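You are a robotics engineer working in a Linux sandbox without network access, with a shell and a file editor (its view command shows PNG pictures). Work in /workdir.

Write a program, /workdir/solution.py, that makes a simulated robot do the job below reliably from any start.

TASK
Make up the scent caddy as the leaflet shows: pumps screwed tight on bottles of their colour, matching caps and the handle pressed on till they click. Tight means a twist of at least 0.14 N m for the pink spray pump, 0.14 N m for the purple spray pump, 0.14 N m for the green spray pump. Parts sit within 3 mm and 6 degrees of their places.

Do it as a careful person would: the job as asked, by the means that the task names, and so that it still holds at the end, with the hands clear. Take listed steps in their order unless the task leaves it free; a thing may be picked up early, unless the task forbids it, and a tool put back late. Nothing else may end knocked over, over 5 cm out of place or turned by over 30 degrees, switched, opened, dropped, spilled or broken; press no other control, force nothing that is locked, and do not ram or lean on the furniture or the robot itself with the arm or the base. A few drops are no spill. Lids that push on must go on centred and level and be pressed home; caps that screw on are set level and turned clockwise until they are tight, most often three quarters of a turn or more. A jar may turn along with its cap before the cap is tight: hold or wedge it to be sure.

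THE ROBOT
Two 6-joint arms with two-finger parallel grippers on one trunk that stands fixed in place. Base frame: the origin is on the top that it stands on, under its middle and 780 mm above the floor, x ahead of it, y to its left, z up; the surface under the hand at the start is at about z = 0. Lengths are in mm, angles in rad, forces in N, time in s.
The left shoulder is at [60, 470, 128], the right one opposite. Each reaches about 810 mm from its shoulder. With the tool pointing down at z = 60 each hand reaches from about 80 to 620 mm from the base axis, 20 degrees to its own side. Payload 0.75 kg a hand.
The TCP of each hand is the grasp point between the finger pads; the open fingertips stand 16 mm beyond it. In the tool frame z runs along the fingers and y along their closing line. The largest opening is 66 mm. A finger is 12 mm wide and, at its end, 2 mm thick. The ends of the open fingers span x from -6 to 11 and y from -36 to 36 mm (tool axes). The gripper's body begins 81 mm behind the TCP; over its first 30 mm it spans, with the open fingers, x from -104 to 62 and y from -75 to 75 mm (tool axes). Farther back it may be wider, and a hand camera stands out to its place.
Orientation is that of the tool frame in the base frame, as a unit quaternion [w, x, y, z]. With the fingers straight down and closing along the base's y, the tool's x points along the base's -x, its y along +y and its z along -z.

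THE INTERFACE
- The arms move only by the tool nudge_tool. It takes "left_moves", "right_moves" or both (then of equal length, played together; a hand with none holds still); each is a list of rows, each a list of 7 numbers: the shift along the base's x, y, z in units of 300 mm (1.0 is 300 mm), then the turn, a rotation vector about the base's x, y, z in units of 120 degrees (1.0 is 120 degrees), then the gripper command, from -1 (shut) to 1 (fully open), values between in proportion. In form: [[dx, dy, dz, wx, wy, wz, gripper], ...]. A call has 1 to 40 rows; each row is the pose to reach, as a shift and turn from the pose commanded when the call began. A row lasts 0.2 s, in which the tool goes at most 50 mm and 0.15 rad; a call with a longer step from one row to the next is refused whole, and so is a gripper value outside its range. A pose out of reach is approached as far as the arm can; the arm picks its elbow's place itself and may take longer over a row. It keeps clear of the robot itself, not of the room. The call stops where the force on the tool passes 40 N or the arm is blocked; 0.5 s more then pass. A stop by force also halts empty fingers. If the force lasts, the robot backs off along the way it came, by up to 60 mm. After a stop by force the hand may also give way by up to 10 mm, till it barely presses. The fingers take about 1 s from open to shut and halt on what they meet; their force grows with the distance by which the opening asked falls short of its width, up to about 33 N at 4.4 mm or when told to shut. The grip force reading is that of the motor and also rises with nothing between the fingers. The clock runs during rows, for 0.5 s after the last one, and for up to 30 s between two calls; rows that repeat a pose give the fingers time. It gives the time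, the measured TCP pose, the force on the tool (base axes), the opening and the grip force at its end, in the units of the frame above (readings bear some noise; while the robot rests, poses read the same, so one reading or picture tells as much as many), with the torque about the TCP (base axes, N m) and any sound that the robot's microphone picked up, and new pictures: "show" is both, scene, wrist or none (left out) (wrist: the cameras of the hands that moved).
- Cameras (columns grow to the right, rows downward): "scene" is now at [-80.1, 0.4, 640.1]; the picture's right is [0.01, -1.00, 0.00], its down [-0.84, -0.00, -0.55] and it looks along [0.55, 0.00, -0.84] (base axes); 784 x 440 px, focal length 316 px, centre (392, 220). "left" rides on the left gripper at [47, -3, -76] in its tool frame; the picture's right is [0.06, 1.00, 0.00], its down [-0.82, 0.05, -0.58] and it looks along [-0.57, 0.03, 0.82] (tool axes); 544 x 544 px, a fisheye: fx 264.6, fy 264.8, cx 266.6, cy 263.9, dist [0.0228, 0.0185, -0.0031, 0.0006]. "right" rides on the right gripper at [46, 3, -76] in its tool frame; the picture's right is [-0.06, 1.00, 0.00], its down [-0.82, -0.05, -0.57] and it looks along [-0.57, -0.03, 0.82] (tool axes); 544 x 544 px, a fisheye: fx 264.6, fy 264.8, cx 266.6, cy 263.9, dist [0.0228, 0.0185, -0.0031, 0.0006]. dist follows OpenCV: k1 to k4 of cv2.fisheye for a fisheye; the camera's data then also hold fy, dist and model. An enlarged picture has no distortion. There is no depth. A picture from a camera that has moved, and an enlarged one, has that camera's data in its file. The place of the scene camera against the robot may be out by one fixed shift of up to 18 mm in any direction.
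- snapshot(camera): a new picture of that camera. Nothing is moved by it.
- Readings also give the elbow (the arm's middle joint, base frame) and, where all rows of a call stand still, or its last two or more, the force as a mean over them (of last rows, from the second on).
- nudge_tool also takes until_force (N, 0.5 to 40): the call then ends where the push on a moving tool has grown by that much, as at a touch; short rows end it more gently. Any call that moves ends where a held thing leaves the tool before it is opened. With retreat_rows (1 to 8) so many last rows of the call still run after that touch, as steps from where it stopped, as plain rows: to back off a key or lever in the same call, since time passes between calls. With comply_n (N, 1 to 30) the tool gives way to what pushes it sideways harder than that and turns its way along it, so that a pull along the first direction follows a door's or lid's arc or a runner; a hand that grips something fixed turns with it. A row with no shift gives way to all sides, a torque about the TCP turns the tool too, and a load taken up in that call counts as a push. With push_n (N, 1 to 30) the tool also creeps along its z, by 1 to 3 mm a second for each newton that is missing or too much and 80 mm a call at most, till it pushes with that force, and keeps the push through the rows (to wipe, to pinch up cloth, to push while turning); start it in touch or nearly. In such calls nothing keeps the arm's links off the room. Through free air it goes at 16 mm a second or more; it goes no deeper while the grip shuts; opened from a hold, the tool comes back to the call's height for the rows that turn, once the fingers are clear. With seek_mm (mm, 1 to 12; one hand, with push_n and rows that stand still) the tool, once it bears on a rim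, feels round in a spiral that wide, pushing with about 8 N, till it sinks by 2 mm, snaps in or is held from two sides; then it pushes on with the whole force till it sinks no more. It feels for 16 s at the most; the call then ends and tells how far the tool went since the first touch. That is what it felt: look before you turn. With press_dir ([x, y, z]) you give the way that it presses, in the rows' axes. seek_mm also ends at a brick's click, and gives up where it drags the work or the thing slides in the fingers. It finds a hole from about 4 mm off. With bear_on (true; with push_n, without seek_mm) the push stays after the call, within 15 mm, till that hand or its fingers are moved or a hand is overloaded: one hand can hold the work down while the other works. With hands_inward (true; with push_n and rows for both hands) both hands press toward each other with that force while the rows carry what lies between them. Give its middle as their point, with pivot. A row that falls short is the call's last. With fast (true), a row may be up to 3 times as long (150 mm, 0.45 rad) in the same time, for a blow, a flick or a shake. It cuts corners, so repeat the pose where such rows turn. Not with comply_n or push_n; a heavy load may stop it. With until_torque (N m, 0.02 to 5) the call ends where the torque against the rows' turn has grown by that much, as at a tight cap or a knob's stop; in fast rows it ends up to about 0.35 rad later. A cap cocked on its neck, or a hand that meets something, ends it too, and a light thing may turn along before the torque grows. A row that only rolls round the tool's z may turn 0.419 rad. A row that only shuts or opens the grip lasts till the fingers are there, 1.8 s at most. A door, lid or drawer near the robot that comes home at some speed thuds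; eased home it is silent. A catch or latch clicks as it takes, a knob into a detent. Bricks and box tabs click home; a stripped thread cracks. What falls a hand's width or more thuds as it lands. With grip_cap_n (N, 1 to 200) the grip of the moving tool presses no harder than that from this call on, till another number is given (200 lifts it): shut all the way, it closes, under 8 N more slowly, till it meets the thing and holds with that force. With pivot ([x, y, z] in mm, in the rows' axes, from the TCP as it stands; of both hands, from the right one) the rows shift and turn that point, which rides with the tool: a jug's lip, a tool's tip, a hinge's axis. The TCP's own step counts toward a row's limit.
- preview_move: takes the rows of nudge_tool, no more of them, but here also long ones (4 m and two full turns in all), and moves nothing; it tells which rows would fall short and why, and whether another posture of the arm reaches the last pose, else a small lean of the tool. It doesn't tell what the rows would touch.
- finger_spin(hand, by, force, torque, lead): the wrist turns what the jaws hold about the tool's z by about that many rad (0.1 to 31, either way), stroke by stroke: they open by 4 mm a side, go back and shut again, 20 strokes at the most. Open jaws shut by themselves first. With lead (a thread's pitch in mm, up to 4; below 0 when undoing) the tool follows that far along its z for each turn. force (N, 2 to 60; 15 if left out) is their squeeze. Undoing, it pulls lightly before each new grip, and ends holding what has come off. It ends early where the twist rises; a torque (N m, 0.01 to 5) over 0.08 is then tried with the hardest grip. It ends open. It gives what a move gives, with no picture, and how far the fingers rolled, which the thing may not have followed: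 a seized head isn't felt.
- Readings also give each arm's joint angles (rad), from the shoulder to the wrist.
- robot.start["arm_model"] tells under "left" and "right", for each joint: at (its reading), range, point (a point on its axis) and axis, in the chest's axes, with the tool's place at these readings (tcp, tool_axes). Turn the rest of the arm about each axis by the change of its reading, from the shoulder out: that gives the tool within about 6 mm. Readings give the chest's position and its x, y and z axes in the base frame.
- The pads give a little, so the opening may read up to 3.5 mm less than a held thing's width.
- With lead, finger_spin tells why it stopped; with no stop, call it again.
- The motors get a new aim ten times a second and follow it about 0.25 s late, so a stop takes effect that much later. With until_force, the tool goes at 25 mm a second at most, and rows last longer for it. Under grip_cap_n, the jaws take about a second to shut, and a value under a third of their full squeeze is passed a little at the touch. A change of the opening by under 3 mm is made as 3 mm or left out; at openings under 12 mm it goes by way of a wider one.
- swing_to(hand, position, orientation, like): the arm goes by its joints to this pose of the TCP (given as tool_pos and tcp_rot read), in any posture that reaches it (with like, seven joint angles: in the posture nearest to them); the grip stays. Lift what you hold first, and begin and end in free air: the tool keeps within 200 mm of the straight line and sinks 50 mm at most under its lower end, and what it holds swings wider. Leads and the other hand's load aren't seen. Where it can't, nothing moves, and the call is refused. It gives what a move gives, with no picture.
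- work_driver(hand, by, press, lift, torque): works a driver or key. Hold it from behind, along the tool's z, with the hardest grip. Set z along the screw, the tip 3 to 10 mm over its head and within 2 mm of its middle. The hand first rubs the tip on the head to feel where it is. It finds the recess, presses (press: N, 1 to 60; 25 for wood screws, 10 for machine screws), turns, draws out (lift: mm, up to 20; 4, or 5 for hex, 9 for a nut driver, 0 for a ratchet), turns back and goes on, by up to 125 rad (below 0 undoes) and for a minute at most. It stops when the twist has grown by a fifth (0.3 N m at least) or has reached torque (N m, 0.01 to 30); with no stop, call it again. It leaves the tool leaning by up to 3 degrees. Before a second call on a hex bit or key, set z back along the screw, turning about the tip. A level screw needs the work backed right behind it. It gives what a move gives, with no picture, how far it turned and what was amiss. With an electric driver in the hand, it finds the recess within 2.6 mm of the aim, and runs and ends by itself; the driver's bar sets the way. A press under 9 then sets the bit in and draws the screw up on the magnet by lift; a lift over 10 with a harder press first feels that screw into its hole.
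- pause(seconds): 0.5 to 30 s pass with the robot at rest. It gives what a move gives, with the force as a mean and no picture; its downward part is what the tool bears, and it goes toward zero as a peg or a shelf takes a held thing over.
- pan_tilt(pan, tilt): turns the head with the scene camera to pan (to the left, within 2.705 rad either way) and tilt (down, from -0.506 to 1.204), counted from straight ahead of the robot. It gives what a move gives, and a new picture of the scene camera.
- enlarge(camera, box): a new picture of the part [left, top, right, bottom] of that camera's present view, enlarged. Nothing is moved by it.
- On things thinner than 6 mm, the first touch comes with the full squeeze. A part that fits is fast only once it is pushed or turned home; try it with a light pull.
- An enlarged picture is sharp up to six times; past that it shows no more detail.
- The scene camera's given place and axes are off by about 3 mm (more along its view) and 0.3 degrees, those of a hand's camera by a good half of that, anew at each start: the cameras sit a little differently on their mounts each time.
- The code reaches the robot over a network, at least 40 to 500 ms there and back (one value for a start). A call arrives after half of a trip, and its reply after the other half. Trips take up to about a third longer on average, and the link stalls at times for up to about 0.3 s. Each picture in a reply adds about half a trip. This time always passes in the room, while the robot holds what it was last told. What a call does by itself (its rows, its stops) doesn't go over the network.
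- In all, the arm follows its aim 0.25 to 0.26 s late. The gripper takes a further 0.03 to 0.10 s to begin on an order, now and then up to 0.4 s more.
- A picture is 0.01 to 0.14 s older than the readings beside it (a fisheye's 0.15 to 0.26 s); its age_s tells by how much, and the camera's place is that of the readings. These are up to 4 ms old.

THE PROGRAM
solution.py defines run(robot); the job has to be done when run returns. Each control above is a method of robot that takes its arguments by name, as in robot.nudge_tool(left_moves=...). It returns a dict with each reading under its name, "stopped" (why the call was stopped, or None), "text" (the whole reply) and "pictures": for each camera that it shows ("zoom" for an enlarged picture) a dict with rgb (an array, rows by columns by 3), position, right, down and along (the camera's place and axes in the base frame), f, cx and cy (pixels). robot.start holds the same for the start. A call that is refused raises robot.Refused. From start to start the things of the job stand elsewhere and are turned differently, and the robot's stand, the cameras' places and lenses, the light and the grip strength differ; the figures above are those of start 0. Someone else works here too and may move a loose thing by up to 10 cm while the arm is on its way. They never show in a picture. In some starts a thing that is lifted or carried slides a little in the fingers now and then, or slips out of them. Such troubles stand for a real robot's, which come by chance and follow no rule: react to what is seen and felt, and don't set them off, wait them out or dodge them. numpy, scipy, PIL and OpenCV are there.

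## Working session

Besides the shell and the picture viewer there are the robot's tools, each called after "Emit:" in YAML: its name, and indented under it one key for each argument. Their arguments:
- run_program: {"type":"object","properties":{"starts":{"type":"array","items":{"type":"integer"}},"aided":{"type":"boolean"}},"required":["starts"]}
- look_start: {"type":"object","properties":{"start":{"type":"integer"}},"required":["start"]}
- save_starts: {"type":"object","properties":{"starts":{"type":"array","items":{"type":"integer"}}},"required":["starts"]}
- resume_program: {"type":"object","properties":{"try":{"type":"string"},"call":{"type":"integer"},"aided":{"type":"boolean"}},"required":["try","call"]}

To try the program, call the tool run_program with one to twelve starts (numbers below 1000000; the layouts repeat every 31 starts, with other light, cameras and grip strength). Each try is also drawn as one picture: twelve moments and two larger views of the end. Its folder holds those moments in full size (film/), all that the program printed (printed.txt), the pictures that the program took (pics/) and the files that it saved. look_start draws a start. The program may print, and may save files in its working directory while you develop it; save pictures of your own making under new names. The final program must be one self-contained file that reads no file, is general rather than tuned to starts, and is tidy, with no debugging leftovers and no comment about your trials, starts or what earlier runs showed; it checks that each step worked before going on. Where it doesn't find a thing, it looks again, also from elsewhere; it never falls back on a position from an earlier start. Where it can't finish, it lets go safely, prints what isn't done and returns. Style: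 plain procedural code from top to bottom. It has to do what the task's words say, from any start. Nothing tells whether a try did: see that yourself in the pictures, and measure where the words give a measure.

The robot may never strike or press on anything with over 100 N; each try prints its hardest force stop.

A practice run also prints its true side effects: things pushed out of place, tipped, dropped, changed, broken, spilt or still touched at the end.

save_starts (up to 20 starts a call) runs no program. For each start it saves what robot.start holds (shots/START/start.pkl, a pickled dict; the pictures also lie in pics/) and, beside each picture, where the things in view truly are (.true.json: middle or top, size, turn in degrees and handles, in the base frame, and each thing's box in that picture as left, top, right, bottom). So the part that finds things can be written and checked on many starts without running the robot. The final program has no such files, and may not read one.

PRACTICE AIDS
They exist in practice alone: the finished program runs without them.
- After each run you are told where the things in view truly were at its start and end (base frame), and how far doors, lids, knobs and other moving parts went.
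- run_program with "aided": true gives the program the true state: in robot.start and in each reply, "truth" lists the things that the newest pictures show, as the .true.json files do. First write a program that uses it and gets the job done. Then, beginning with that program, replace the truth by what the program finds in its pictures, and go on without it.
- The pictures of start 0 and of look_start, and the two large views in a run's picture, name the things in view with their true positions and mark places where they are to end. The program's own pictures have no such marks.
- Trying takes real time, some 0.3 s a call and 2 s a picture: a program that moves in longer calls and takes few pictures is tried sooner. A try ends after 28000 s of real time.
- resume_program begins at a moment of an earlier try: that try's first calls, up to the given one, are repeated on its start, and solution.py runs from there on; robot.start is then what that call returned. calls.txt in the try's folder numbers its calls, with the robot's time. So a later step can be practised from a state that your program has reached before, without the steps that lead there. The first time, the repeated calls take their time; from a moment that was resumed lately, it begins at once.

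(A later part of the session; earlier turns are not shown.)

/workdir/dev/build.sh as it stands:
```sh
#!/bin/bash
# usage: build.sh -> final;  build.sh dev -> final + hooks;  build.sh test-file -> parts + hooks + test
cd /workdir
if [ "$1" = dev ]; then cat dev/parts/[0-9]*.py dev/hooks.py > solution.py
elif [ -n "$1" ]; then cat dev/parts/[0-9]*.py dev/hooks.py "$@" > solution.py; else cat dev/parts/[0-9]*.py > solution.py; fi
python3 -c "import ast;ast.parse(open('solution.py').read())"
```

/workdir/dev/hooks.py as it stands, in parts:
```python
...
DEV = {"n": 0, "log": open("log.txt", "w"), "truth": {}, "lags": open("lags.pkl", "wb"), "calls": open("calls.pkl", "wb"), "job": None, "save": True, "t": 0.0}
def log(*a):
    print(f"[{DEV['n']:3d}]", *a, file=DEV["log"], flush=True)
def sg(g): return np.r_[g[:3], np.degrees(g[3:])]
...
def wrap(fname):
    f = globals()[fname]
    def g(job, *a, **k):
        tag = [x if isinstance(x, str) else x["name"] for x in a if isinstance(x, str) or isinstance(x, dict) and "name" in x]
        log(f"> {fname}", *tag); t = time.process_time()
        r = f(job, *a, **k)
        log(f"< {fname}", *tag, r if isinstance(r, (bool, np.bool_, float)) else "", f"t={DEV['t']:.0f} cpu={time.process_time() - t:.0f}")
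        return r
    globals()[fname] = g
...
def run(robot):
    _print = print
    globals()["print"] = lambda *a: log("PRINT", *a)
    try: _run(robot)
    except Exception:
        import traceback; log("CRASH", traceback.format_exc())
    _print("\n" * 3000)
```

Emit:
run_program:
  starts: [3,21]
  aided: true

```text
start 3: the program crashed; ended at 0 s after 0 calls; force stops 0; side effects: none; picture: runs/020_start3/film.png
truly, at the start (base frame, mm): pink scent bottle middle [305.0, 225.0, 57.0], turned -90.0 degrees; purple scent bottle middle [305.0, 150.0, 57.0], turned -90.0 degrees; green scent bottle middle [305.0, 300.0, 57.0], turned -90.0 degrees; pink spray pump middle [385.0, -327.0, 71.0], turned -90.0 degrees; purple spray pump middle [385.0, -265.0, 71.0], turned -90.0 degrees; green spray pump middle [385.0, -203.0, 71.0], turned -90.0 degrees; pink dust cap middle [313.0, -416.0, 12.0], turned 3.0 degrees; purple dust cap middle [359.0, -426.0, 13.0], turned 17.0 degrees; green dust cap middle [290.0, -203.0, 22.0], turned -90.0 degrees; grey carrying handle middle [420.0, 225.0, 84.0], turned -90.0 degrees; white bottle holder middle [335.0, -20.0, 31.0], turned -90.0 degrees; scent sprayer board middle [345.0, -20.0, 43.0], turned -90.0 degrees; spray head middle [624.0, -415.0, 111.0], turned 152.0 degrees; bunch of keys middle [207.0, -444.0, 4.0], turned -90.0 degrees; heat dial middle [674.0, -214.0, 101.0], turned to 0.0 degrees (shut 0.0, open 270.0); right brass key middle [231.0, -481.0, 2.0], turned to -60.0 degrees (shut -60.0, open 60.0)
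truly, at the end (base frame, mm): pink scent bottle middle [305.0, 225.0, 57.0], turned -90.0 degrees; purple scent bottle middle [305.0, 150.0, 57.0], turned -90.0 degrees; green scent bottle middle [305.0, 300.0, 57.0], turned -90.0 degrees; pink spray pump middle [385.0, -327.0, 71.0], turned -90.0 degrees; purple spray pump middle [385.0, -265.0, 71.0], turned -90.0 degrees; green spray pump middle [385.0, -203.0, 71.0], turned -90.0 degrees; pink dust cap middle [313.0, -416.0, 12.0], turned 3.0 degrees; purple dust cap middle [359.0, -426.0, 13.0], turned 17.0 degrees; green dust cap middle [290.0, -203.0, 22.0], turned -90.0 degrees; grey carrying handle middle [420.0, 225.0, 84.0], turned -90.0 degrees; white bottle holder middle [335.0, -20.0, 31.0], turned -90.0 degrees; scent sprayer board middle [345.0, -20.0, 43.0], turned -90.0 degrees; spray head middle [624.0, -415.0, 111.0], turned 152.0 degrees; bunch of keys middle [207.0, -444.0, 4.0], turned -90.0 degrees; heat dial middle [674.0, -214.0, 101.0], turned to 0.0 degrees (shut 0.0, open 270.0); right brass key middle [231.0, -481.0, 2.0], turned to -60.0 degrees (shut -60.0, open 60.0)
truly, parts that move: heat dial turns from 0 (shut) to 270 (open) degrees: 0 at the start, 0 to 0 on the way, 0 at the end; right brass key turns from -60 (shut) to 60 (open) degrees: -60 at the start, -60 to -60 on the way, -60 at the end
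Traceback (most recent call last):
  File "solution.py", line 1462, in run
    try: _run(robot)
         ~~~~^^^^^^^
  File "solution.py", line 1358, in run
    survey(job)
    ~~~~~~^^^^^
  File "solution.py", line 1452, in g
    log(f"> {fname}", *tag); t = time.process_time()
    ~~~^^^^^^^^^^^^^^^^^^^^
  File "solution.py", line 1380, in log
    print(f"[{DEV['n']:3d}]", *a, file=DEV["log"], flush=True)
    ~~~~~^^^^^^^^^^^^^^^^^^^^^^^^^^^^^^^^^^^^^^^^^^^^^^^^^^^^^
TypeError: run.<locals>.<lambda>() got an unexpected keyword argument 'file'

During handling of the above exception, another exception occurred:

Traceback (most recent call last):
  File "solution.py", line 1464, in run
    import traceback; log("CRASH", traceback.format_exc())
                      ~~~^^^^^^^^^^^^^^^^^^^^^^^^^^^^^^^^^
  File "solution.py", line 1380, in log
    print(f"[{DEV['n']:3d}]", *a, file=DEV["log"], flush=True)
    ~~~~~^^^^^^^^^^^^^^^^^^^^^^^^^^^^^^^^^^^^^^^^^^^^^^^^^^^^^
TypeError: run.<locals>.<lambda>() got an unexpected keyword argument 'file'

start 21: the program crashed; ended at 0 s after 0 calls; force stops 0; side effects: none; picture: runs/020_start21/film.png
truly, at the start (base frame, mm): pink scent bottle middle [305.0, 275.0, 57.0], turned -90.0 degrees; purple scent bottle middle [305.0, 200.0, 57.0], turned -90.0 degrees; green scent bottle middle [305.0, 350.0, 57.0], turned -90.0 degrees; pink spray pump middle [385.0, -277.0, 71.0], turned -90.0 degrees; purple spray pump middle [385.0, -215.0, 71.0], turned -90.0 degrees; green spray pump middle [385.0, -153.0, 71.0], turned -90.0 degrees; pink dust cap middle [290.0, -277.0, 22.0], turned -90.0 degrees; purple dust cap middle [285.0, -367.0, 12.0], turned -180.0 degrees; green dust cap middle [290.0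, -153.0, 22.0], turned -90.0 degrees; grey carrying handle middle [420.0, 275.0, 84.0], turned -90.0 degrees; white bottle holder middle [335.0, 30.0, 31.0], turned -90.0 degrees; scent sprayer board middle [345.0, 30.0, 43.0], turned -90.0 degrees; leaflet middle [630.0, 200.0, 133.0], turned -90.0 degrees; bunch of keys middle [207.0, -394.0, 4.0], turned -90.0 degrees; spray head middle [624.0, -365.0, 111.0], turned 152.0 degrees; heat dial middle [674.0, -164.0, 101.0], turned to 0.0 degrees (shut 0.0, open 270.0)
truly, at the end (base frame, mm): pink scent bottle middle [305.0, 275.0, 57.0], turned -90.0 degrees; purple scent bottle middle [305.0, 200.0, 57.0], turned -90.0 degrees; green scent bottle middle [305.0, 350.0, 57.0], turned -90.0 degrees; pink spray pump middle [385.0, -277.0, 71.0], turned -90.0 degrees; purple spray pump middle [385.0, -215.0, 71.0], turned -90.0 degrees; green spray pump middle [385.0, -153.0, 71.0], turned -90.0 degrees; pink dust cap middle [290.0, -277.0, 22.0], turned -90.0 degrees; purple dust cap middle [285.0, -367.0, 12.0], turned -180.0 degrees; green dust cap middle [290.0, -153.0, 22.0], turned -90.0 degrees; grey carrying handle middle [420.0, 275.0, 84.0], turned -90.0 degrees; white bottle holder middle [335.0, 30.0, 31.0], turned -90.0 degrees; scent sprayer board middle [345.0, 30.0, 43.0], turned -90.0 degrees; leaflet middle [630.0, 200.0, 133.0], turned -90.0 degrees; bunch of keys middle [207.0, -394.0, 4.0], turned -90.0 degrees; spray head middle [624.0, -365.0, 111.0], turned 152.0 degrees; heat dial middle [674.0, -164.0, 101.0], turned to 0.0 degrees (shut 0.0, open 270.0)
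truly, parts that move: heat dial turns from 0 (shut) to 270 (open) degrees: 0 at the start, 0 to 0 on the way, 0 at the end
Traceback (most recent call last):
  File "solution.py", line 1462, in run
    try: _run(robot)
         ~~~~^^^^^^^
  File "solution.py", line 1358, in run
    survey(job)
    ~~~~~~^^^^^
  File "solution.py", line 1452, in g
    log(f"> {fname}", *tag); t = time.process_time()
    ~~~^^^^^^^^^^^^^^^^^^^^
  File "solution.py", line 1380, in log
    print(f"[{DEV['n']:3d}]", *a, file=DEV["log"], flush=True)
    ~~~~~^^^^^^^^^^^^^^^^^^^^^^^^^^^^^^^^^^^^^^^^^^^^^^^^^^^^^
TypeError: run.<locals>.<lambda>() got an unexpected keyword argument 'file'

During handling of the above exception, another exception occurred:

Traceback (most recent call last):
  File "solution.py", line 1464, in run
    import traceback; log("CRASH", traceback.format_exc())
                      ~~~^^^^^^^^^^^^^^^^^^^^^^^^^^^^^^^^^
  File "solution.py", line 1380, in log
    print(f"[{DEV['n']:3d}]", *a, file=DEV["log"], flush=True)
    ~~~~~^^^^^^^^^^^^^^^^^^^^^^^^^^^^^^^^^^^^^^^^^^^^^^^^^^^^^
TypeError: run.<locals>.<lambda>() got an unexpected keyword argument 'file'
```

```bash
cd /workdir; dev/sm 020
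```

```text
== 020_start21
takes 0 retries 0 twist [] snapF [] other []
== 020_start3
takes 0 retries 0 twist [] snapF [] other []
```

```bash
cd /workdir && python3 - <<'E'
s=open('dev/hooks.py').read()
s=s.replace('def log(*a):\n    print(','_print = print\ndef log(*a):\n    _print(').replace('    _print = print\n    globals()','    globals()')
open('dev/hooks.py','w').write(s)
E
dev/build.sh dev; wc -l dev/parts/*
```

```text
   49 dev/parts/00_head.py
  182 dev/parts/10_shapes.py
  240 dev/parts/20_vision.py
  171 dev/parts/30_arms.py
   86 dev/parts/40_motion.py
   59 dev/parts/50_looking.py
  186 dev/parts/55_finding.py
  117 dev/parts/60_planning.py
  249 dev/parts/70_skills.py
   33 dev/parts/90_run.py
 1372 total
```

Emit:
run_program:
  starts: [3]
  aided: true

```text
start 3: the program ran to its end; ended at 1228 s after 909 calls; force stops 0; side effects: none; picture: runs/021_start3/film.png
truly, at the start (base frame, mm): pink scent bottle middle [305.0, 225.0, 57.0], turned -90.0 degrees; purple scent bottle middle [305.0, 150.0, 57.0], turned -90.0 degrees; green scent bottle middle [305.0, 300.0, 57.0], turned -90.0 degrees; pink spray pump middle [385.0, -327.0, 71.0], turned -90.0 degrees; purple spray pump middle [385.0, -265.0, 71.0], turned -90.0 degrees; green spray pump middle [385.0, -203.0, 71.0], turned -90.0 degrees; pink dust cap middle [313.0, -416.0, 12.0], turned 3.0 degrees; purple dust cap middle [359.0, -426.0, 13.0], turned 17.0 degrees; green dust cap middle [290.0, -203.0, 22.0], turned -90.0 degrees; grey carrying handle middle [420.0, 225.0, 84.0], turned -90.0 degrees; white bottle holder middle [335.0, -20.0, 31.0], turned -90.0 degrees; scent sprayer board middle [345.0, -20.0, 43.0], turned -90.0 degrees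; spray head middle [624.0, -415.0, 111.0], turned 152.0 degrees; bunch of keys middle [207.0, -444.0, 4.0], turned -90.0 degrees; heat dial middle [674.0, -214.0, 101.0], turned to 0.0 degrees (shut 0.0, open 270.0); right brass key middle [231.0, -481.0, 2.0], turned to -60.0 degrees (shut -60.0, open 60.0)
truly, at the end (base frame, mm): pink scent bottle middle [335.0, 42.0, 61.0], turned -90.0 degrees; purple scent bottle middle [336.0, -21.0, 61.0], turned -90.0 degrees; green scent bottle middle [336.0, -83.0, 61.0], turned -91.0 degrees; pink spray pump middle [335.0, 42.0, 80.0], turned -94.0 degrees; purple spray pump middle [336.0, -21.0, 80.0], turned -104.0 degrees; green spray pump middle [336.0, -83.0, 80.0], turned -102.0 degrees; pink dust cap middle [335.0, 42.0, 125.0], turned -99.0 degrees; purple dust cap middle [336.0, -21.0, 125.0], turned 135.0 degrees; green dust cap middle [336.0, -83.0, 125.0], turned -89.0 degrees; grey carrying handle middle [336.0, -21.0, 114.0], turned -90.0 degrees; bunch of keys middle [207.0, -444.0, 4.0], turned -90.0 degrees; left brass key middle [200.0, -468.0, 2.0], turned to -60.0 degrees (shut -60.0, open 60.0); right brass key middle [231.0, -481.0, 2.0], turned to -60.0 degrees (shut -60.0, open 60.0); folded blue jersey middle [405.0, -648.0, 93.0], turned -91.0 degrees; folded brown cloth middle [427.0, -675.0, 119.0], its own corners [[293.0, -564.0, 117.0], [295.0, -570.0, 119.0], [299.0, -571.0, 121.0], [306.0, -567.0, 122.0]], 27% lying open; folded teal batik headscarf middle [429.0, -684.0, 126.0], its own corners [[308.0, -580.0, 125.0], [309.0, -586.0, 126.0], [314.0, -586.0, 128.0], [320.0, -583.0, 129.0]], 27% lying open
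truly, parts that move: heat dial turns from 0 (shut) to 270 (open) degrees: 0 at the start, 0 to 0 on the way, 0 at the end; right brass key turns from -60 (shut) to 60 (open) degrees: -60 at the start, -60 to -60 on the way, -60 at the end; left brass key turns from -60 (shut) to 60 (open) degrees: -60 at the start, -60 to -60 on the way, -60 at the end; spray trigger turns from 0 (shut) to 20 (open) degrees: -0 at the start, -0 to -0 on the way, -0 at the end
```

```bash
cd /workdir; dev/sm 021
```

```text
== 021_start3
[909] PRINT The caddy is made up.
takes 11 retries 12 twist [0.42, 0.3, 0.37, 0.35] snapF [10, 14, 18, 12] other []
```

```bash
cd /workdir; grep "twist 0\|twist -\|screwed\|screw_tight\|torque grew\|place .*pump" runs/021_start3/log.txt | sed 's/  */ /g' | cut -c1-90 | tr '\n' ';' | sed 's/\[[0-9]*\] //g; s/text: stopped in row//g; s/: the torque grew[^;]*//g; s/> screw/\n> screw/g'; echo; grep "miss rise" runs/021_start3/log.txt | awk '{printf "%s:%s/%s/%s ", $(NF-6), $(NF-4), $(NF-2), $NF}' | fold -w 4000; echo; grep " place " runs/021_start3/log.txt | sed 's/  */ /g' | uniq -f2 | tail -22
```

```text
[ 25] place green bottle [-29.8 382.6 -4.1] lean 0.4 twist 0.7;[ 60] place purple bottle [-30.7 170.1 -4. ] lean 0.2 twist 0.0;[ 96] place purple bottle [ 1. -0.7 -0.4] lean 0.4 twist 0.1;[ 98] place pink bottle [-29.7 183.2 -4.1] lean 0.5 twist 0.9;place pink bottle [ 0.8 -0.6 -0.5] lean 0.4 twist 0.8;place pink pump [ 44.9 -369.5 -18. ] lean 0.4 twist 0.3;place pink pump [0.6 0.7 0.6] lean 2.2 twist 0.2;
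> screw_tight pink pump;twist 0.045 q6 -2.65;twist 0.101 q6 2.59;twist 0.072 q6 -2.65;twist 0.104 q6 2.60;twist 0.073 q6 -2.65;twist 0.087 q6 2.60;twist 0.068 q6 -2.64; 23 (left hand); the comman;twist -0.064 q6 0.53;twist 0.484 q6 0.61;screwed 0.4167916435202841 [ 0.4 -0.4 81.9];place pink pump [ 0.4 -0.4 -8.1] lean 0.8 twist 0.0;< screw_tight pink pump t=365 cpu=3;place purple pump [ 49. -244.6 -17.1] lean 0.4 twist 0.2;place purple pump [0.7 1.6 0.1] lean 1.9 twist 0.1;
> screw_tight purple pump;twist 0.072 q6 -2.64;twist 0.112 q6 2.60;twist 0.080 q6 -2.66;twist 0.087 q6 2.60;twist 0.080 q6 -2.65;twist 0.102 q6 2.60;twist 0.062 q6 -2.65; 26 (right hand); the comma;twist -0.059 q6 0.91;twist 0.367 q6 0.99;screwed 0.3048301684761385 [ 0.8 1.2 81.5];place purple pump [ 0.8 1.2 -8.5] lean 1.4 twist 0.0;< screw_tight purple pump t=575 cpu=3;place green pump [ 47.2 -121.3 -17.7] lean 0.3 twist 0.3;place green pump [-0.1 0.1 0.1] lean 1.7 twist 0.1;
> screw_tight green pump;twist 0.096 q6 -2.65;twist 0.072 q6 2.59;twist 0.079 q6 -2.64; 32 (right hand); the comma;twist -0.076 q6 1.87;twist 0.228 q6 1.96;twist 0.306 q6 2.06;twist 0.277 q6 2.16;twist 0.161 q6 2.27;twist 0.445 q6 2.36;screwed 0.3663301495776647 [ 0.1 0.5 85.8];twist 0.077 q6 -2.63;twist 0.050 q6 2.59;twist 0.090 q6 -2.65; 26 (right hand); the comma;twist -0.067 q6 0.92;twist 0.445 q6 0.99;screwed 0.35484409090624935 [ 0.3 0.4 81.5];place green pump [ 0.3 0.4 -8.5] lean 1.9 twist 0.0;< screw_tight green pump t=854 cpu=6;place pink cap [ -29. -441.9 -106.1] lean 90.7 twist 0.1;place pink cap [ -88.4 -294.5 -94. ] lean 88.8 twist 0.4;place pink cap [ -88.4 -294.5 -94. ] lean 88.8 twist 0.4;place pink cap [-0.1 0. 1.8] lean 1.2 twist 0.0;place pink cap [ 0.1 0. -0.1] lean 2.1 twist 0.4;place purple cap [ 19. -406. -116.2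] lean 1.6 twist 0.3;place purple cap [-0.1 -1.2 1.8] lean 1.4 twist 0.0;place purple cap [-0.5 -1.9 0.5] lean 2.3 twist 0.4;place green cap [ -51.2 -119.7 -101.7] lean 2.2 twist 0.2;place green cap [0.5 0.3 2. ] lean 1.6 twist 0.2;place green cap [-0.4 0. 1. ] lean 2.5 twist 0.3;place handle [ 85.1 245.3 -30. ] lean 0.4 twist 0.2;place handle [ 1. -0.2 -0.2] lean 0.1 twist 0.0;place handle [ 1.3 -0.4 -0.5] lean 0.5 twist 0.0;
40:2.3/38.5/3.3 20:1.1/18.7/2.7 0:2.2/-1.5/2.8 50:0.3/47.5/1.3 35:1.1/36.7/2.6 17:1.0/10.7/2.6 -2:1.2/-0.0/9.4 40:0.8/36.9/2.8 20:0.7/17.1/2.5 0:1.2/-3.2/3.9 0:2.3/1.8/3.7 50:0.6/43.7/4.0 35:2.5/27.6/1.7 17:1.0/11.6/2.5 -2:0.9/-0.1/8.6 40:0.9/36.5/1.9 20:1.2/17.3/2.3 0:1.3/-2.6/3.1 50:0.4/43.0/1.6 35:1.8/29.8/2.5 17:1.3/11.3/3.1 -2:0.9/-0.1/6.2 40:1.5/37.9/4.1 20:1.0/18.5/3.8 0:2.1/-2.4/2.9 100:1.2/99.9/2.1 81:0.6/79.2/3.2 60:1.7/59.5/-1.2 36:0.6/29.8/3.3 15:1.6/9.2/3.7 4:2.4/0.6/1.3 -2:2.2/1.0/2.9 30:0.2/29.4/2.4 14:1.9/14.0/1.0 0:1.3/-6.3/1.6 0:1.9/1.4/2.0 40:1.6/37.3/3.3 20:1.9/14.9/2.6 0:1.0/-3.6/3.3 0:4.1/6.7/3.1 0:2.5/-2.7/2.1 100:2.1/99.5/2.7 81:0.7/80.9/1.3 60:0.5/59.8/2.6 36:1.0/27.6/3.0 15:3.0/14.6/2.1 15:4.0/20.4/1.9 15:3.8/18.7/2.2 15:4.4/21.0/0.8 4:3.0/4.7/7.1 -2:4.8/-0.1/8.1 30:0.7/25.4/2.1 14:1.8/15.7/2.0 0:0.7/2.5/0.8 40:0.2/39.3/3.6 20:0.9/18.4/4.2 0:1.8/-3.9/3.4 0:2.0/3.3/3.2 0:1.4/0.5/3.1 100:1.4/103.0/2.6 81:0.2/79.9/2.1 60:2.4/57.2/2.8 36:1.2/34.0/2.9 15:2.2/10.8/2.4 4:2.4/5.0/4.6 -2:3.2/4.9/12.3 100:1.7/101.9/2.4 81:0.7/79.8/1.8 60:1.7/57.0/2.8 36:1.1/34.9/3.4 15:1.7/11.2/4.1 4:0.6/-0.0/2.0 -2:1.5/0.9/6.6 30:1.8/29.0/2.3 14:0.5/11.4/1.5 0:1.0/-2.9/3.6 30:0.9/21.5/2.9 14:1.6/9.4/0.5 0:0.5/1.3/1.5 40:2.3/40.1/3.6 20:1.1/19.6/3.1 0:1.1/0.0/2.8 25:2.1/23.7/3.5 10:2.6/9.8/2.8 -1:2.0/0.6/9.7 40:1.0/37.7/3.6 20:0.8/16.2/1.3 0:0.7/-2.5/2.2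 45:1.7/39.8/2.8 29:0.8/25.4/0.9 13:0.6/12.7/1.9 5:0.6/1.5/3.4 -1:1.4/1.5/3.6 24:2.0/26.5/3.5 12:1.2/12.8/3.3 1:1.6/2.1/2.7 40:1.4/37.1/2.9 20:1.5/18.2/3.0 0:1.7/-1.2/3.0 45:1.1/43.1/2.3 29:1.5/29.0/1.8 13:2.5/10.4/2.7 5:0.3/2.8/7.0 -1:1.4/3.2/9.4 24:0.9/30.6/1.9 12:1.3/13.0/3.2 1:1.3/2.3/3.3 40:1.1/40.4/2.6 20:0.8/19.5/3.7 0:0.7/0.1/2.9 45:2.9/46.1/3.9 29:1.0/29.7/1.5 13:0.5/12.4/2.8 5:0.7/4.6/2.9 -1:0.7/2.6/8.3 24:1.0/27.7/2.6 12:0.1/14.0/1.1 1:2.2/0.4/7.5 40:2.8/39.3/3.8 20:3.1/17.5/2.7 20:2.2/17.6/2.4 0:2.9/-4.6/2.7 0:2.3/3.8/3.1 0:2.3/-2.7/3.1 38:1.9/38.5/2.1 22:0.7/21.0/0.4 7:0.7/1.3/1.2 -1:1.7/0.2/3.0 24:2.3/25.4/4.7 12:0.4/9.4/3.1 1:0.8/2.7/6.1 
[133] place pink pump [ 44.9 -369.5 -18. ] lean 0.4 twist 0.3
[175] place pink pump [0.6 0.7 0.6] lean 2.2 twist 0.2
[267] place pink pump [ 0.4 -0.4 -8.1] lean 0.8 twist 0.0
[269] place purple pump [ 49. -244.6 -17.1] lean 0.4 twist 0.2
[329] place purple pump [0.7 1.6 0.1] lean 1.9 twist 0.1
[416] place purple pump [ 0.8 1.2 -8.5] lean 1.4 twist 0.0
[418] place green pump [ 47.2 -121.3 -17.7] lean 0.3 twist 0.3
[492] place green pump [-0.1 0.1 0.1] lean 1.7 twist 0.1
[627] place green pump [ 0.3 0.4 -8.5] lean 1.9 twist 0.0
[629] place pink cap [ -29. -441.9 -106.1] lean 90.7 twist 0.1
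[659] place pink cap [ -88.4 -294.5 -94. ] lean 88.8 twist 0.4
[698] place pink cap [-0.1 0. 1.8] lean 1.2 twist 0.0
[722] place pink cap [ 0.1 0. -0.1] lean 2.1 twist 0.4
[724] place purple cap [ 19. -406. -116.2] lean 1.6 twist 0.3
[760] place purple cap [-0.1 -1.2 1.8] lean 1.4 twist 0.0
[782] place purple cap [-0.5 -1.9 0.5] lean 2.3 twist 0.4
[784] place green cap [ -51.2 -119.7 -101.7] lean 2.2 twist 0.2
[820] place green cap [0.5 0.3 2. ] lean 1.6 twist 0.2
[842] place green cap [-0.4 0. 1. ] lean 2.5 twist 0.3
[844] place handle [ 85.1 245.3 -30. ] lean 0.4 twist 0.2
[886] place handle [ 1. -0.2 -0.2] lean 0.1 twist 0.0
[906] place handle [ 1.3 -0.4 -0.5] lean 0.5 twist 0.0
```

```bash
cd /workdir && cat > dev/shares <<'E'
#!/usr/bin/env python3
import sys,re,glob,collections
import numpy as np
S=collections.defaultdict(list)
for pat in sys.argv[1:]:
  for d in sorted(glob.glob(f'/workdir/runs/{pat}*')):
    for l in open(d+'/log.txt'):
        if ' fit 0' in l:
            for m in re.finditer(r'(board|handle|\w+ (?:bottle|pump|cap))=([\d.]+)/(\d+)',l):
                S[m.group(1)+(' held' if 'slip' in l and m.group(1)!='board' else '')].append((float(m.group(2)),int(m.group(3))))
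for k,v in sorted(S.items()):
    v=np.array(v); print(f'{k:20s} n={len(v):4d} share',np.percentile(v[:,0],[0,5,50]).round(2),'pts',np.percentile(v[:,1],[0,50]))
E
chmod +x dev/shares; dev/shares 021; ls runs/021_start3/pics/*.png | wc -l; du -sh runs/021_start3 runs; df -h /workdir | tail -1; grep "^.......< \(survey\|take\|put\|screw\|press\)" runs/021_start3/log.txt | awk '{split($NF,a,"="); s[$3]+=a[2]} END {for (k in s) print k, s[k]}'
```

```text
board                n= 194 share [0.72 0.77 0.87] pts [ 35. 810.]
green bottle         n=   5 share [0.95 0.95 0.96] pts [122. 184.]
green bottle held    n=   6 share [0.9 0.9 0.9] pts [159.  301.5]
green cap            n=   6 share [0.91 0.91 0.94] pts [47. 70.]
green cap held       n=   7 share [0.92 0.94 0.99] pts [29. 49.]
green pump           n=   9 share [0.74 0.74 0.82] pts [ 79. 117.]
green pump held      n=  17 share [0.67 0.72 0.78] pts [ 77. 137.]
handle               n=   9 share [0.94 0.94 0.99] pts [143. 198.]
handle held          n=   6 share [0.95 0.95 0.96] pts [153.  482.5]
pink bottle          n=   5 share [0.82 0.83 0.86] pts [ 98. 145.]
pink bottle held     n=   6 share [0.93 0.93 0.95] pts [106. 206.]
pink cap             n=  11 share [0.77 0.77 0.91] pts [53. 78.]
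pink cap held        n=  12 share [0.96 0.96 0.99] pts [46.  71.5]
pink pump            n=   6 share [0.68 0.7  0.8 ] pts [ 85. 104.]
pink pump held       n=   9 share [0.74 0.74 0.77] pts [ 72. 153.]
purple bottle        n=   6 share [0.72 0.74 0.86] pts [111.  179.5]
purple bottle held   n=   6 share [0.88 0.88 0.94] pts [143.  286.5]
purple cap           n=   6 share [0.91 0.92 0.96] pts [53.  72.5]
purple cap held      n=   7 share [0.87 0.88 0.94] pts [27. 54.]
purple pump          n=   8 share [0.73 0.74 0.78] pts [ 79. 112.]
purple pump held     n=  12 share [0.68 0.69 0.74] pts [75. 95.]
357
150M	runs/021_start3
810M	runs
/dev/vda        252G  2.5G   79G   3% /
```

```bash
cd /workdir && wc -l dev/parts/*.py && cat dev/build.sh && cat dev/parts/00_head.py dev/parts/10_shapes.py
```

```text
   49 dev/parts/00_head.py
  182 dev/parts/10_shapes.py
  240 dev/parts/20_vision.py
  171 dev/parts/30_arms.py
   86 dev/parts/40_motion.py
   59 dev/parts/50_looking.py
  186 dev/parts/55_finding.py
  117 dev/parts/60_planning.py
  249 dev/parts/70_skills.py
   33 dev/parts/90_run.py
 1372 total
#!/bin/bash
# usage: build.sh -> final;  build.sh dev -> final + hooks;  build.sh test-file -> parts + hooks + test
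cd /workdir
if [ "$1" = dev ]; then cat dev/parts/[0-9]*.py dev/hooks.py > solution.py
elif [ -n "$1" ]; then cat dev/parts/[0-9]*.py dev/hooks.py "$@" > solution.py; else cat dev/parts/[0-9]*.py > solution.py; fi
python3 -c "import ast;ast.parse(open('solution.py').read())"
"""Makes up the scent caddy: bottles, pumps, caps and handle, in the leaflet's order."""
import functools
import itertools

import cv2
import numpy as np
from scipy.spatial import ConvexHull
from scipy.spatial.transform import Rotation

# Sizes of the parts in mm.
POCKETS = {"pink": 62.0, "purple": 0.0, "green": -62.0}   # along the holder, as on the leaflet
BOARD = np.array([320.0, 740.0])
TOP = 9.0            # the board's top
RACK = 85.0          # the rack's top
CAP = 26.0           # height of a cap
PEG = 101.0          # handle pegs from the holder's middle
BODY = 80.0          # height of a bottle's shoulder
TUBE = 66.0          # dip tube below the collar
GRIP = 143.0         # the handle's grip above its sockets
FINGER = [(-5, 0, 16), (9, 0, 16), (-5, 3, 16), (9, 3, 16), (-28, 0, -55), (28, 0, -55),
          (-28, 30, -48), (28, 30, -48), (-20, 30, -81), (20, 30, -81), (-20, 0, -81), (20, 0, -81)]
HUES = {"green": (100, 32), "purple": (277, 38), "pink": (340, 25)}   # middle and half width
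WOOD = np.array([212.0, 165.0, 108.0])
X, Y, Z = np.eye(3)
JOINTS = [0, 1, 3, 4, 5, 6]
WRIST = 200.0        # from the wrist to the TCP
STRETCH = 594.0      # the farthest that the wrist is sent from the shoulder
SEAT = np.array([2, 2, 2, 0.005, 0.005, 0.005])  # how far a hand camera may sit off, in mm and rad
OPENING = 66.0
LOOSE = [4, 4, 0.3, 0.3, 0.3, 6]    # how far a resting thing may be off, in mm and degrees
SLIP = [3, 1.5, 3, 1.5, 5, 2]       # the same for a held thing, in the tool's axes
SPARE = 22.0                        # by how much the fingers open beyond what they take
LIFT = {"bottle": 65, "pump": 100, "cap": 55, "handle": 50}   # room needed above a grasp
ANCHOR = {"bottle": (0, 0, 85), "pump": (0, 0, 8), "cap": (0, 0, 13), "handle": (0, PEG, 10)}   # points that show
PLACED = [2, 2, 3, 3, 3, 4]         # the same for a thing that has just been let go
STIFFNESS = np.array([43, 265, 227, 10, 37, 10.4])   # of the joints, in N m per rad
TIGHT = 0.24         # twist in N m beyond the wrist's friction: the 0.14 asked for, and a margin
PARTS = [f"{colour} {kind}" for kind, colours in (("bottle", ("green", "purple", "pink")), ("pump", POCKETS), ("cap", POCKETS))
         for colour in colours] + ["handle"]
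# The heights above its place at which a part is checked on its way in, and how far off it may be there.
STAGES = {"bottle": [(50, 6), (35, 2.5), (17, 9), (-2, 9)],
          "pump": [(100, 6), (81, 2.5), (60, 9), (36, 9), (15, 2.5), (4, 9), (-2, 9)],
          "cap": [(45, 6), (29, 2), (13, 9), (5, 9), (-1, 9)],
          "handle": [(38, 6), (22, 2), (7, 9), (-1, 9)],
          "aside": [(25, 9), (10, 9), (-1, 9)]}
LEADING = {"bottle": [(0, 23, 0), (0, -23, 0)], "pump": [(0, 0, 0), (0, 0, -TUBE)], "cap": [(0, 0, 0)],
           "handle": [(0, PEG, 0), (0, -PEG, 0)]}   # the points of a part that go in first
PITCH = 3.0          # of the bottles' thread
SCREWED = 81.5       # a tight collar above its bottle's foot


# ---------------------------------------------------------------- poses

def pose(position=(0, 0, 0), rotation=None):
    T = np.eye(4)
    T[:3, 3] = position
    if rotation is not None:
        T[:3, :3] = rotation
    return T


def spin(vector):
    return cv2.Rodrigues(np.array(vector, float))[0]


def turn(axis, degrees):
    return spin(axis * np.radians(degrees))


def rotvec(R):
    return Rotation.from_matrix(R[:3, :3]).as_rotvec()


def inv(T):
    return pose(-T[:3, :3].T @ T[:3, 3], T[:3, :3].T)


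def apply(T, points):
    return np.asarray(points, float) @ T[:3, :3].T + T[:3, 3]


def raised(T, rise):
    return pose(T[:3, 3] + Z * rise, T[:3, :3])


def stepped(T, step):
    """T shifted by step[:3] and turned about its own origin by step[3:]."""
    return pose(T[:3, 3] + step[:3], spin(step[3:]) @ T[:3, :3])


def gap(A, B):
    """The step that leads from B to A."""
    return np.r_[A[:3, 3] - B[:3, 3], rotvec(A[:3, :3] @ B[:3, :3].T)]


def lean(T):
    return np.degrees(np.arccos(np.clip(T[2, 2], -1, 1)))


def heading(T):
    return np.degrees(np.arctan2(T[1, 0] - T[0, 1], T[0, 0] + T[1, 1]))


def unit(v):
    return v / np.maximum(np.linalg.norm(v, axis=-1, keepdims=True), 1e-12)


def angle_about(axis, a, b):
    """The turn about the axis that takes a toward b."""
    return np.arctan2(axis @ np.cross(a, b), a @ b - (axis @ a) * (axis @ b))


# ---------------------------------------------------------------- shapes

def solid(points, kind):
    """A convex piece of one colour, with its faces and edges."""
    points = np.asarray(points, float)
    hull = ConvexHull(points)
    faces = hull.equations
    edges = []
    for f, neighbours in enumerate(hull.neighbors):
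        for k, g in enumerate(neighbours):
            if g > f and faces[f, :3] @ faces[g, :3] < 0.99999:
                a, b = points[np.delete(hull.simplices[f], k)]
                cuts = np.linspace(a, b, int(np.linalg.norm(b - a) / 15) + 2)
                edges += [np.r_[p, q, faces[f], faces[g]] for p, q in zip(cuts, cuts[1:])]
    centre = (points.min(0) + points.max(0)) / 2
    edges = np.array(edges)
    return {"kind": kind, "points": np.unique(np.vstack([edges[:, :3], edges[:, 3:6]]), axis=0), "edges": edges,
            "faces": np.unique(np.round(faces, 4), axis=0), "centre": centre,
            "radius": np.linalg.norm(points - centre, axis=1).max()}


def block(centre, size, radius=0.0, all_round=True):
    """Corner points of a box with rounded edges (only the upright ones unless all_round)."""
    signs = np.array([[x, y, z] for x in (-1, 1) for y in (-1, 1) for z in (-1, 1)])
    if not radius:
        return centre + signs * np.array(size) / 2
    quarter = np.radians([0, 22.5, 45, 67.5, 90])
    rises = np.radians([0, 30, 60, 90]) if all_round else [0]
    corner = np.array([[np.cos(a) * np.cos(b), np.sin(a) * np.cos(b), np.sin(b)]
                       for a in quarter for b in rises]) * radius
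    core = np.array(size) / 2 - radius * np.array([1, 1, all_round])
    return (centre + signs[:, None] * (core + corner)).reshape(-1, 3)


def lathe(profile, at=(0, 0), sides=28):
    """Points of a body turned about z from (radius, height) pairs."""
    a = np.arange(sides) * 2 * np.pi / sides
    return np.vstack([np.c_[at[0] + r * np.cos(a), at[1] + r * np.sin(a), np.full(sides, z)]
                      for r, z in profile])


def rod(a, b, radius, sides=14):
    a, b = np.array(a, float), np.array(b, float)
    R = Rotation.align_vectors([b - a], [[0, 0, 1]])[0].as_matrix()
    return apply(pose(a, R), lathe([(radius, 0), (radius, np.linalg.norm(b - a))], sides=sides))


def board_shape():
    """The board with its jig, rack and holder; the origin is on the table under the holder."""
    pieces = [solid(block((10, 0, 4.5), (320, 740, 9)), "wood"),
              solid(block((0, 0, 24.5), (52, 222, 29), 8, False), "white"),
              solid(block((50, -245, 81), (40, 190, 8)), "brown")]
    for s in (-1, 1):
        pieces += [solid(block((50, -245 + 89 * s, 43), (40, 12, 68)), "brown"),
                   solid(block((0, 117.5 * s, 16), (36, 12, 14)), "brown"),
                   solid(block((32.5, 80 * s, 16), (12, 40, 14)), "brown"),
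                   solid(block((-32.5, 80 * s, 16), (12, 40, 14)), "brown"),
                   solid(lathe([(3.5, 39), (3.5, 49), (1.5, 52)], (0, PEG * s), 12), "white")]
    return pieces + [solid(block((0, y, 39), (38, 50, 0.1)), "pocket") for y in POCKETS.values()]


def room_shape():
    """The table, and the space round the board that is left to other things, in the board's axes."""
    boxes = [((0, 0, -20), (700, 1100, 40)), ((245, 0, 135), (100, 1000, 270)),
             ((50, 520, 70), (300, 100, 140)), ((50, -520, 70), (300, 100, 140))]
    return [solid(block(centre, size), "room") for centre, size in boxes]


def bottle_shape(colour):
    """Origin in the middle of the foot, label toward -x."""
    return [solid(block((0, 0, BODY / 2), (33.6, 45.8, BODY), 4), colour),
            solid(lathe([(8.8, BODY), (8.8, 95)]), colour),
            solid(block((-16.9, 0, 51.9), (0.2, 34.5, 36.3)), "label")]


def pump_shape(colour):
    """Origin in the middle of the collar's lower rim."""
    return [solid(lathe([(13.3, 0), (13.3, 15), (13.0, 18)]), colour),
            solid(lathe([(9, 18), (9, 25)]), colour),
            solid(lathe([(6.8, 25), (6.8, 37.8)]), "white"),
            solid(lathe([(1.7, -TUBE), (1.7, 0)], sides=10), "tube")]


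def cap_shape(colour):
    """Origin in the middle of the rim."""
    return [solid(lathe([(11.6, 0), (11.6, 24.6), (10.2, 26)]), colour)]


def handle_shape():
    """Origin midway between the mouths of the two sockets."""
    pieces = [solid(block((0, 0, GRIP), (16, 80, 14), 3), "grey")]
    for s in (-1, 1):
        bend = [(0, s * (PEG - 22 + 22 * np.sin(a)), GRIP - 22 + 22 * np.cos(a))
                for a in np.radians([0, 30, 60, 90])]
        line = [(0, 40 * s, GRIP)] + bend + [(0, PEG * s, 21)]
        pieces += [solid(rod(a, b, 5), "grey") for a, b in zip(line, line[1:])]
        pieces.append(solid(lathe([(7.7, 0), (7.7, 15), (5, 21)], (0, PEG * s), 20), "grey"))
    return pieces


@functools.cache
def hand_shape(width):
    """Rail, motor, both camera mounts and the fingers at this opening, in tool axes."""
    boxes = [((0, 0, -96), (58, 152, 32)), ((-4, 0, -165), (64, 60, 110)),
             ((-66, 0, -122), (80, 48, 58)), ((46, 0, -88), (34, 26, 22))]
    pieces = [solid(block(centre, size), "hand") for centre, size in boxes]
    return pieces + [solid([(x, s * (width / 2 + y), z) for x, y, z in FINGER], "hand") for s in (-1, 1)]


@functools.cache
def shape(name):
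    """The pieces of a thing, such as "board" or "pink pump"."""
    *colour, kind = name.split()
    return {"board": board_shape, "bottle": bottle_shape, "pump": pump_shape, "cap": cap_shape,
            "handle": handle_shape, "room": room_shape}[kind](*colour)


def kind_of(name):
    return name.split()[-1]
```

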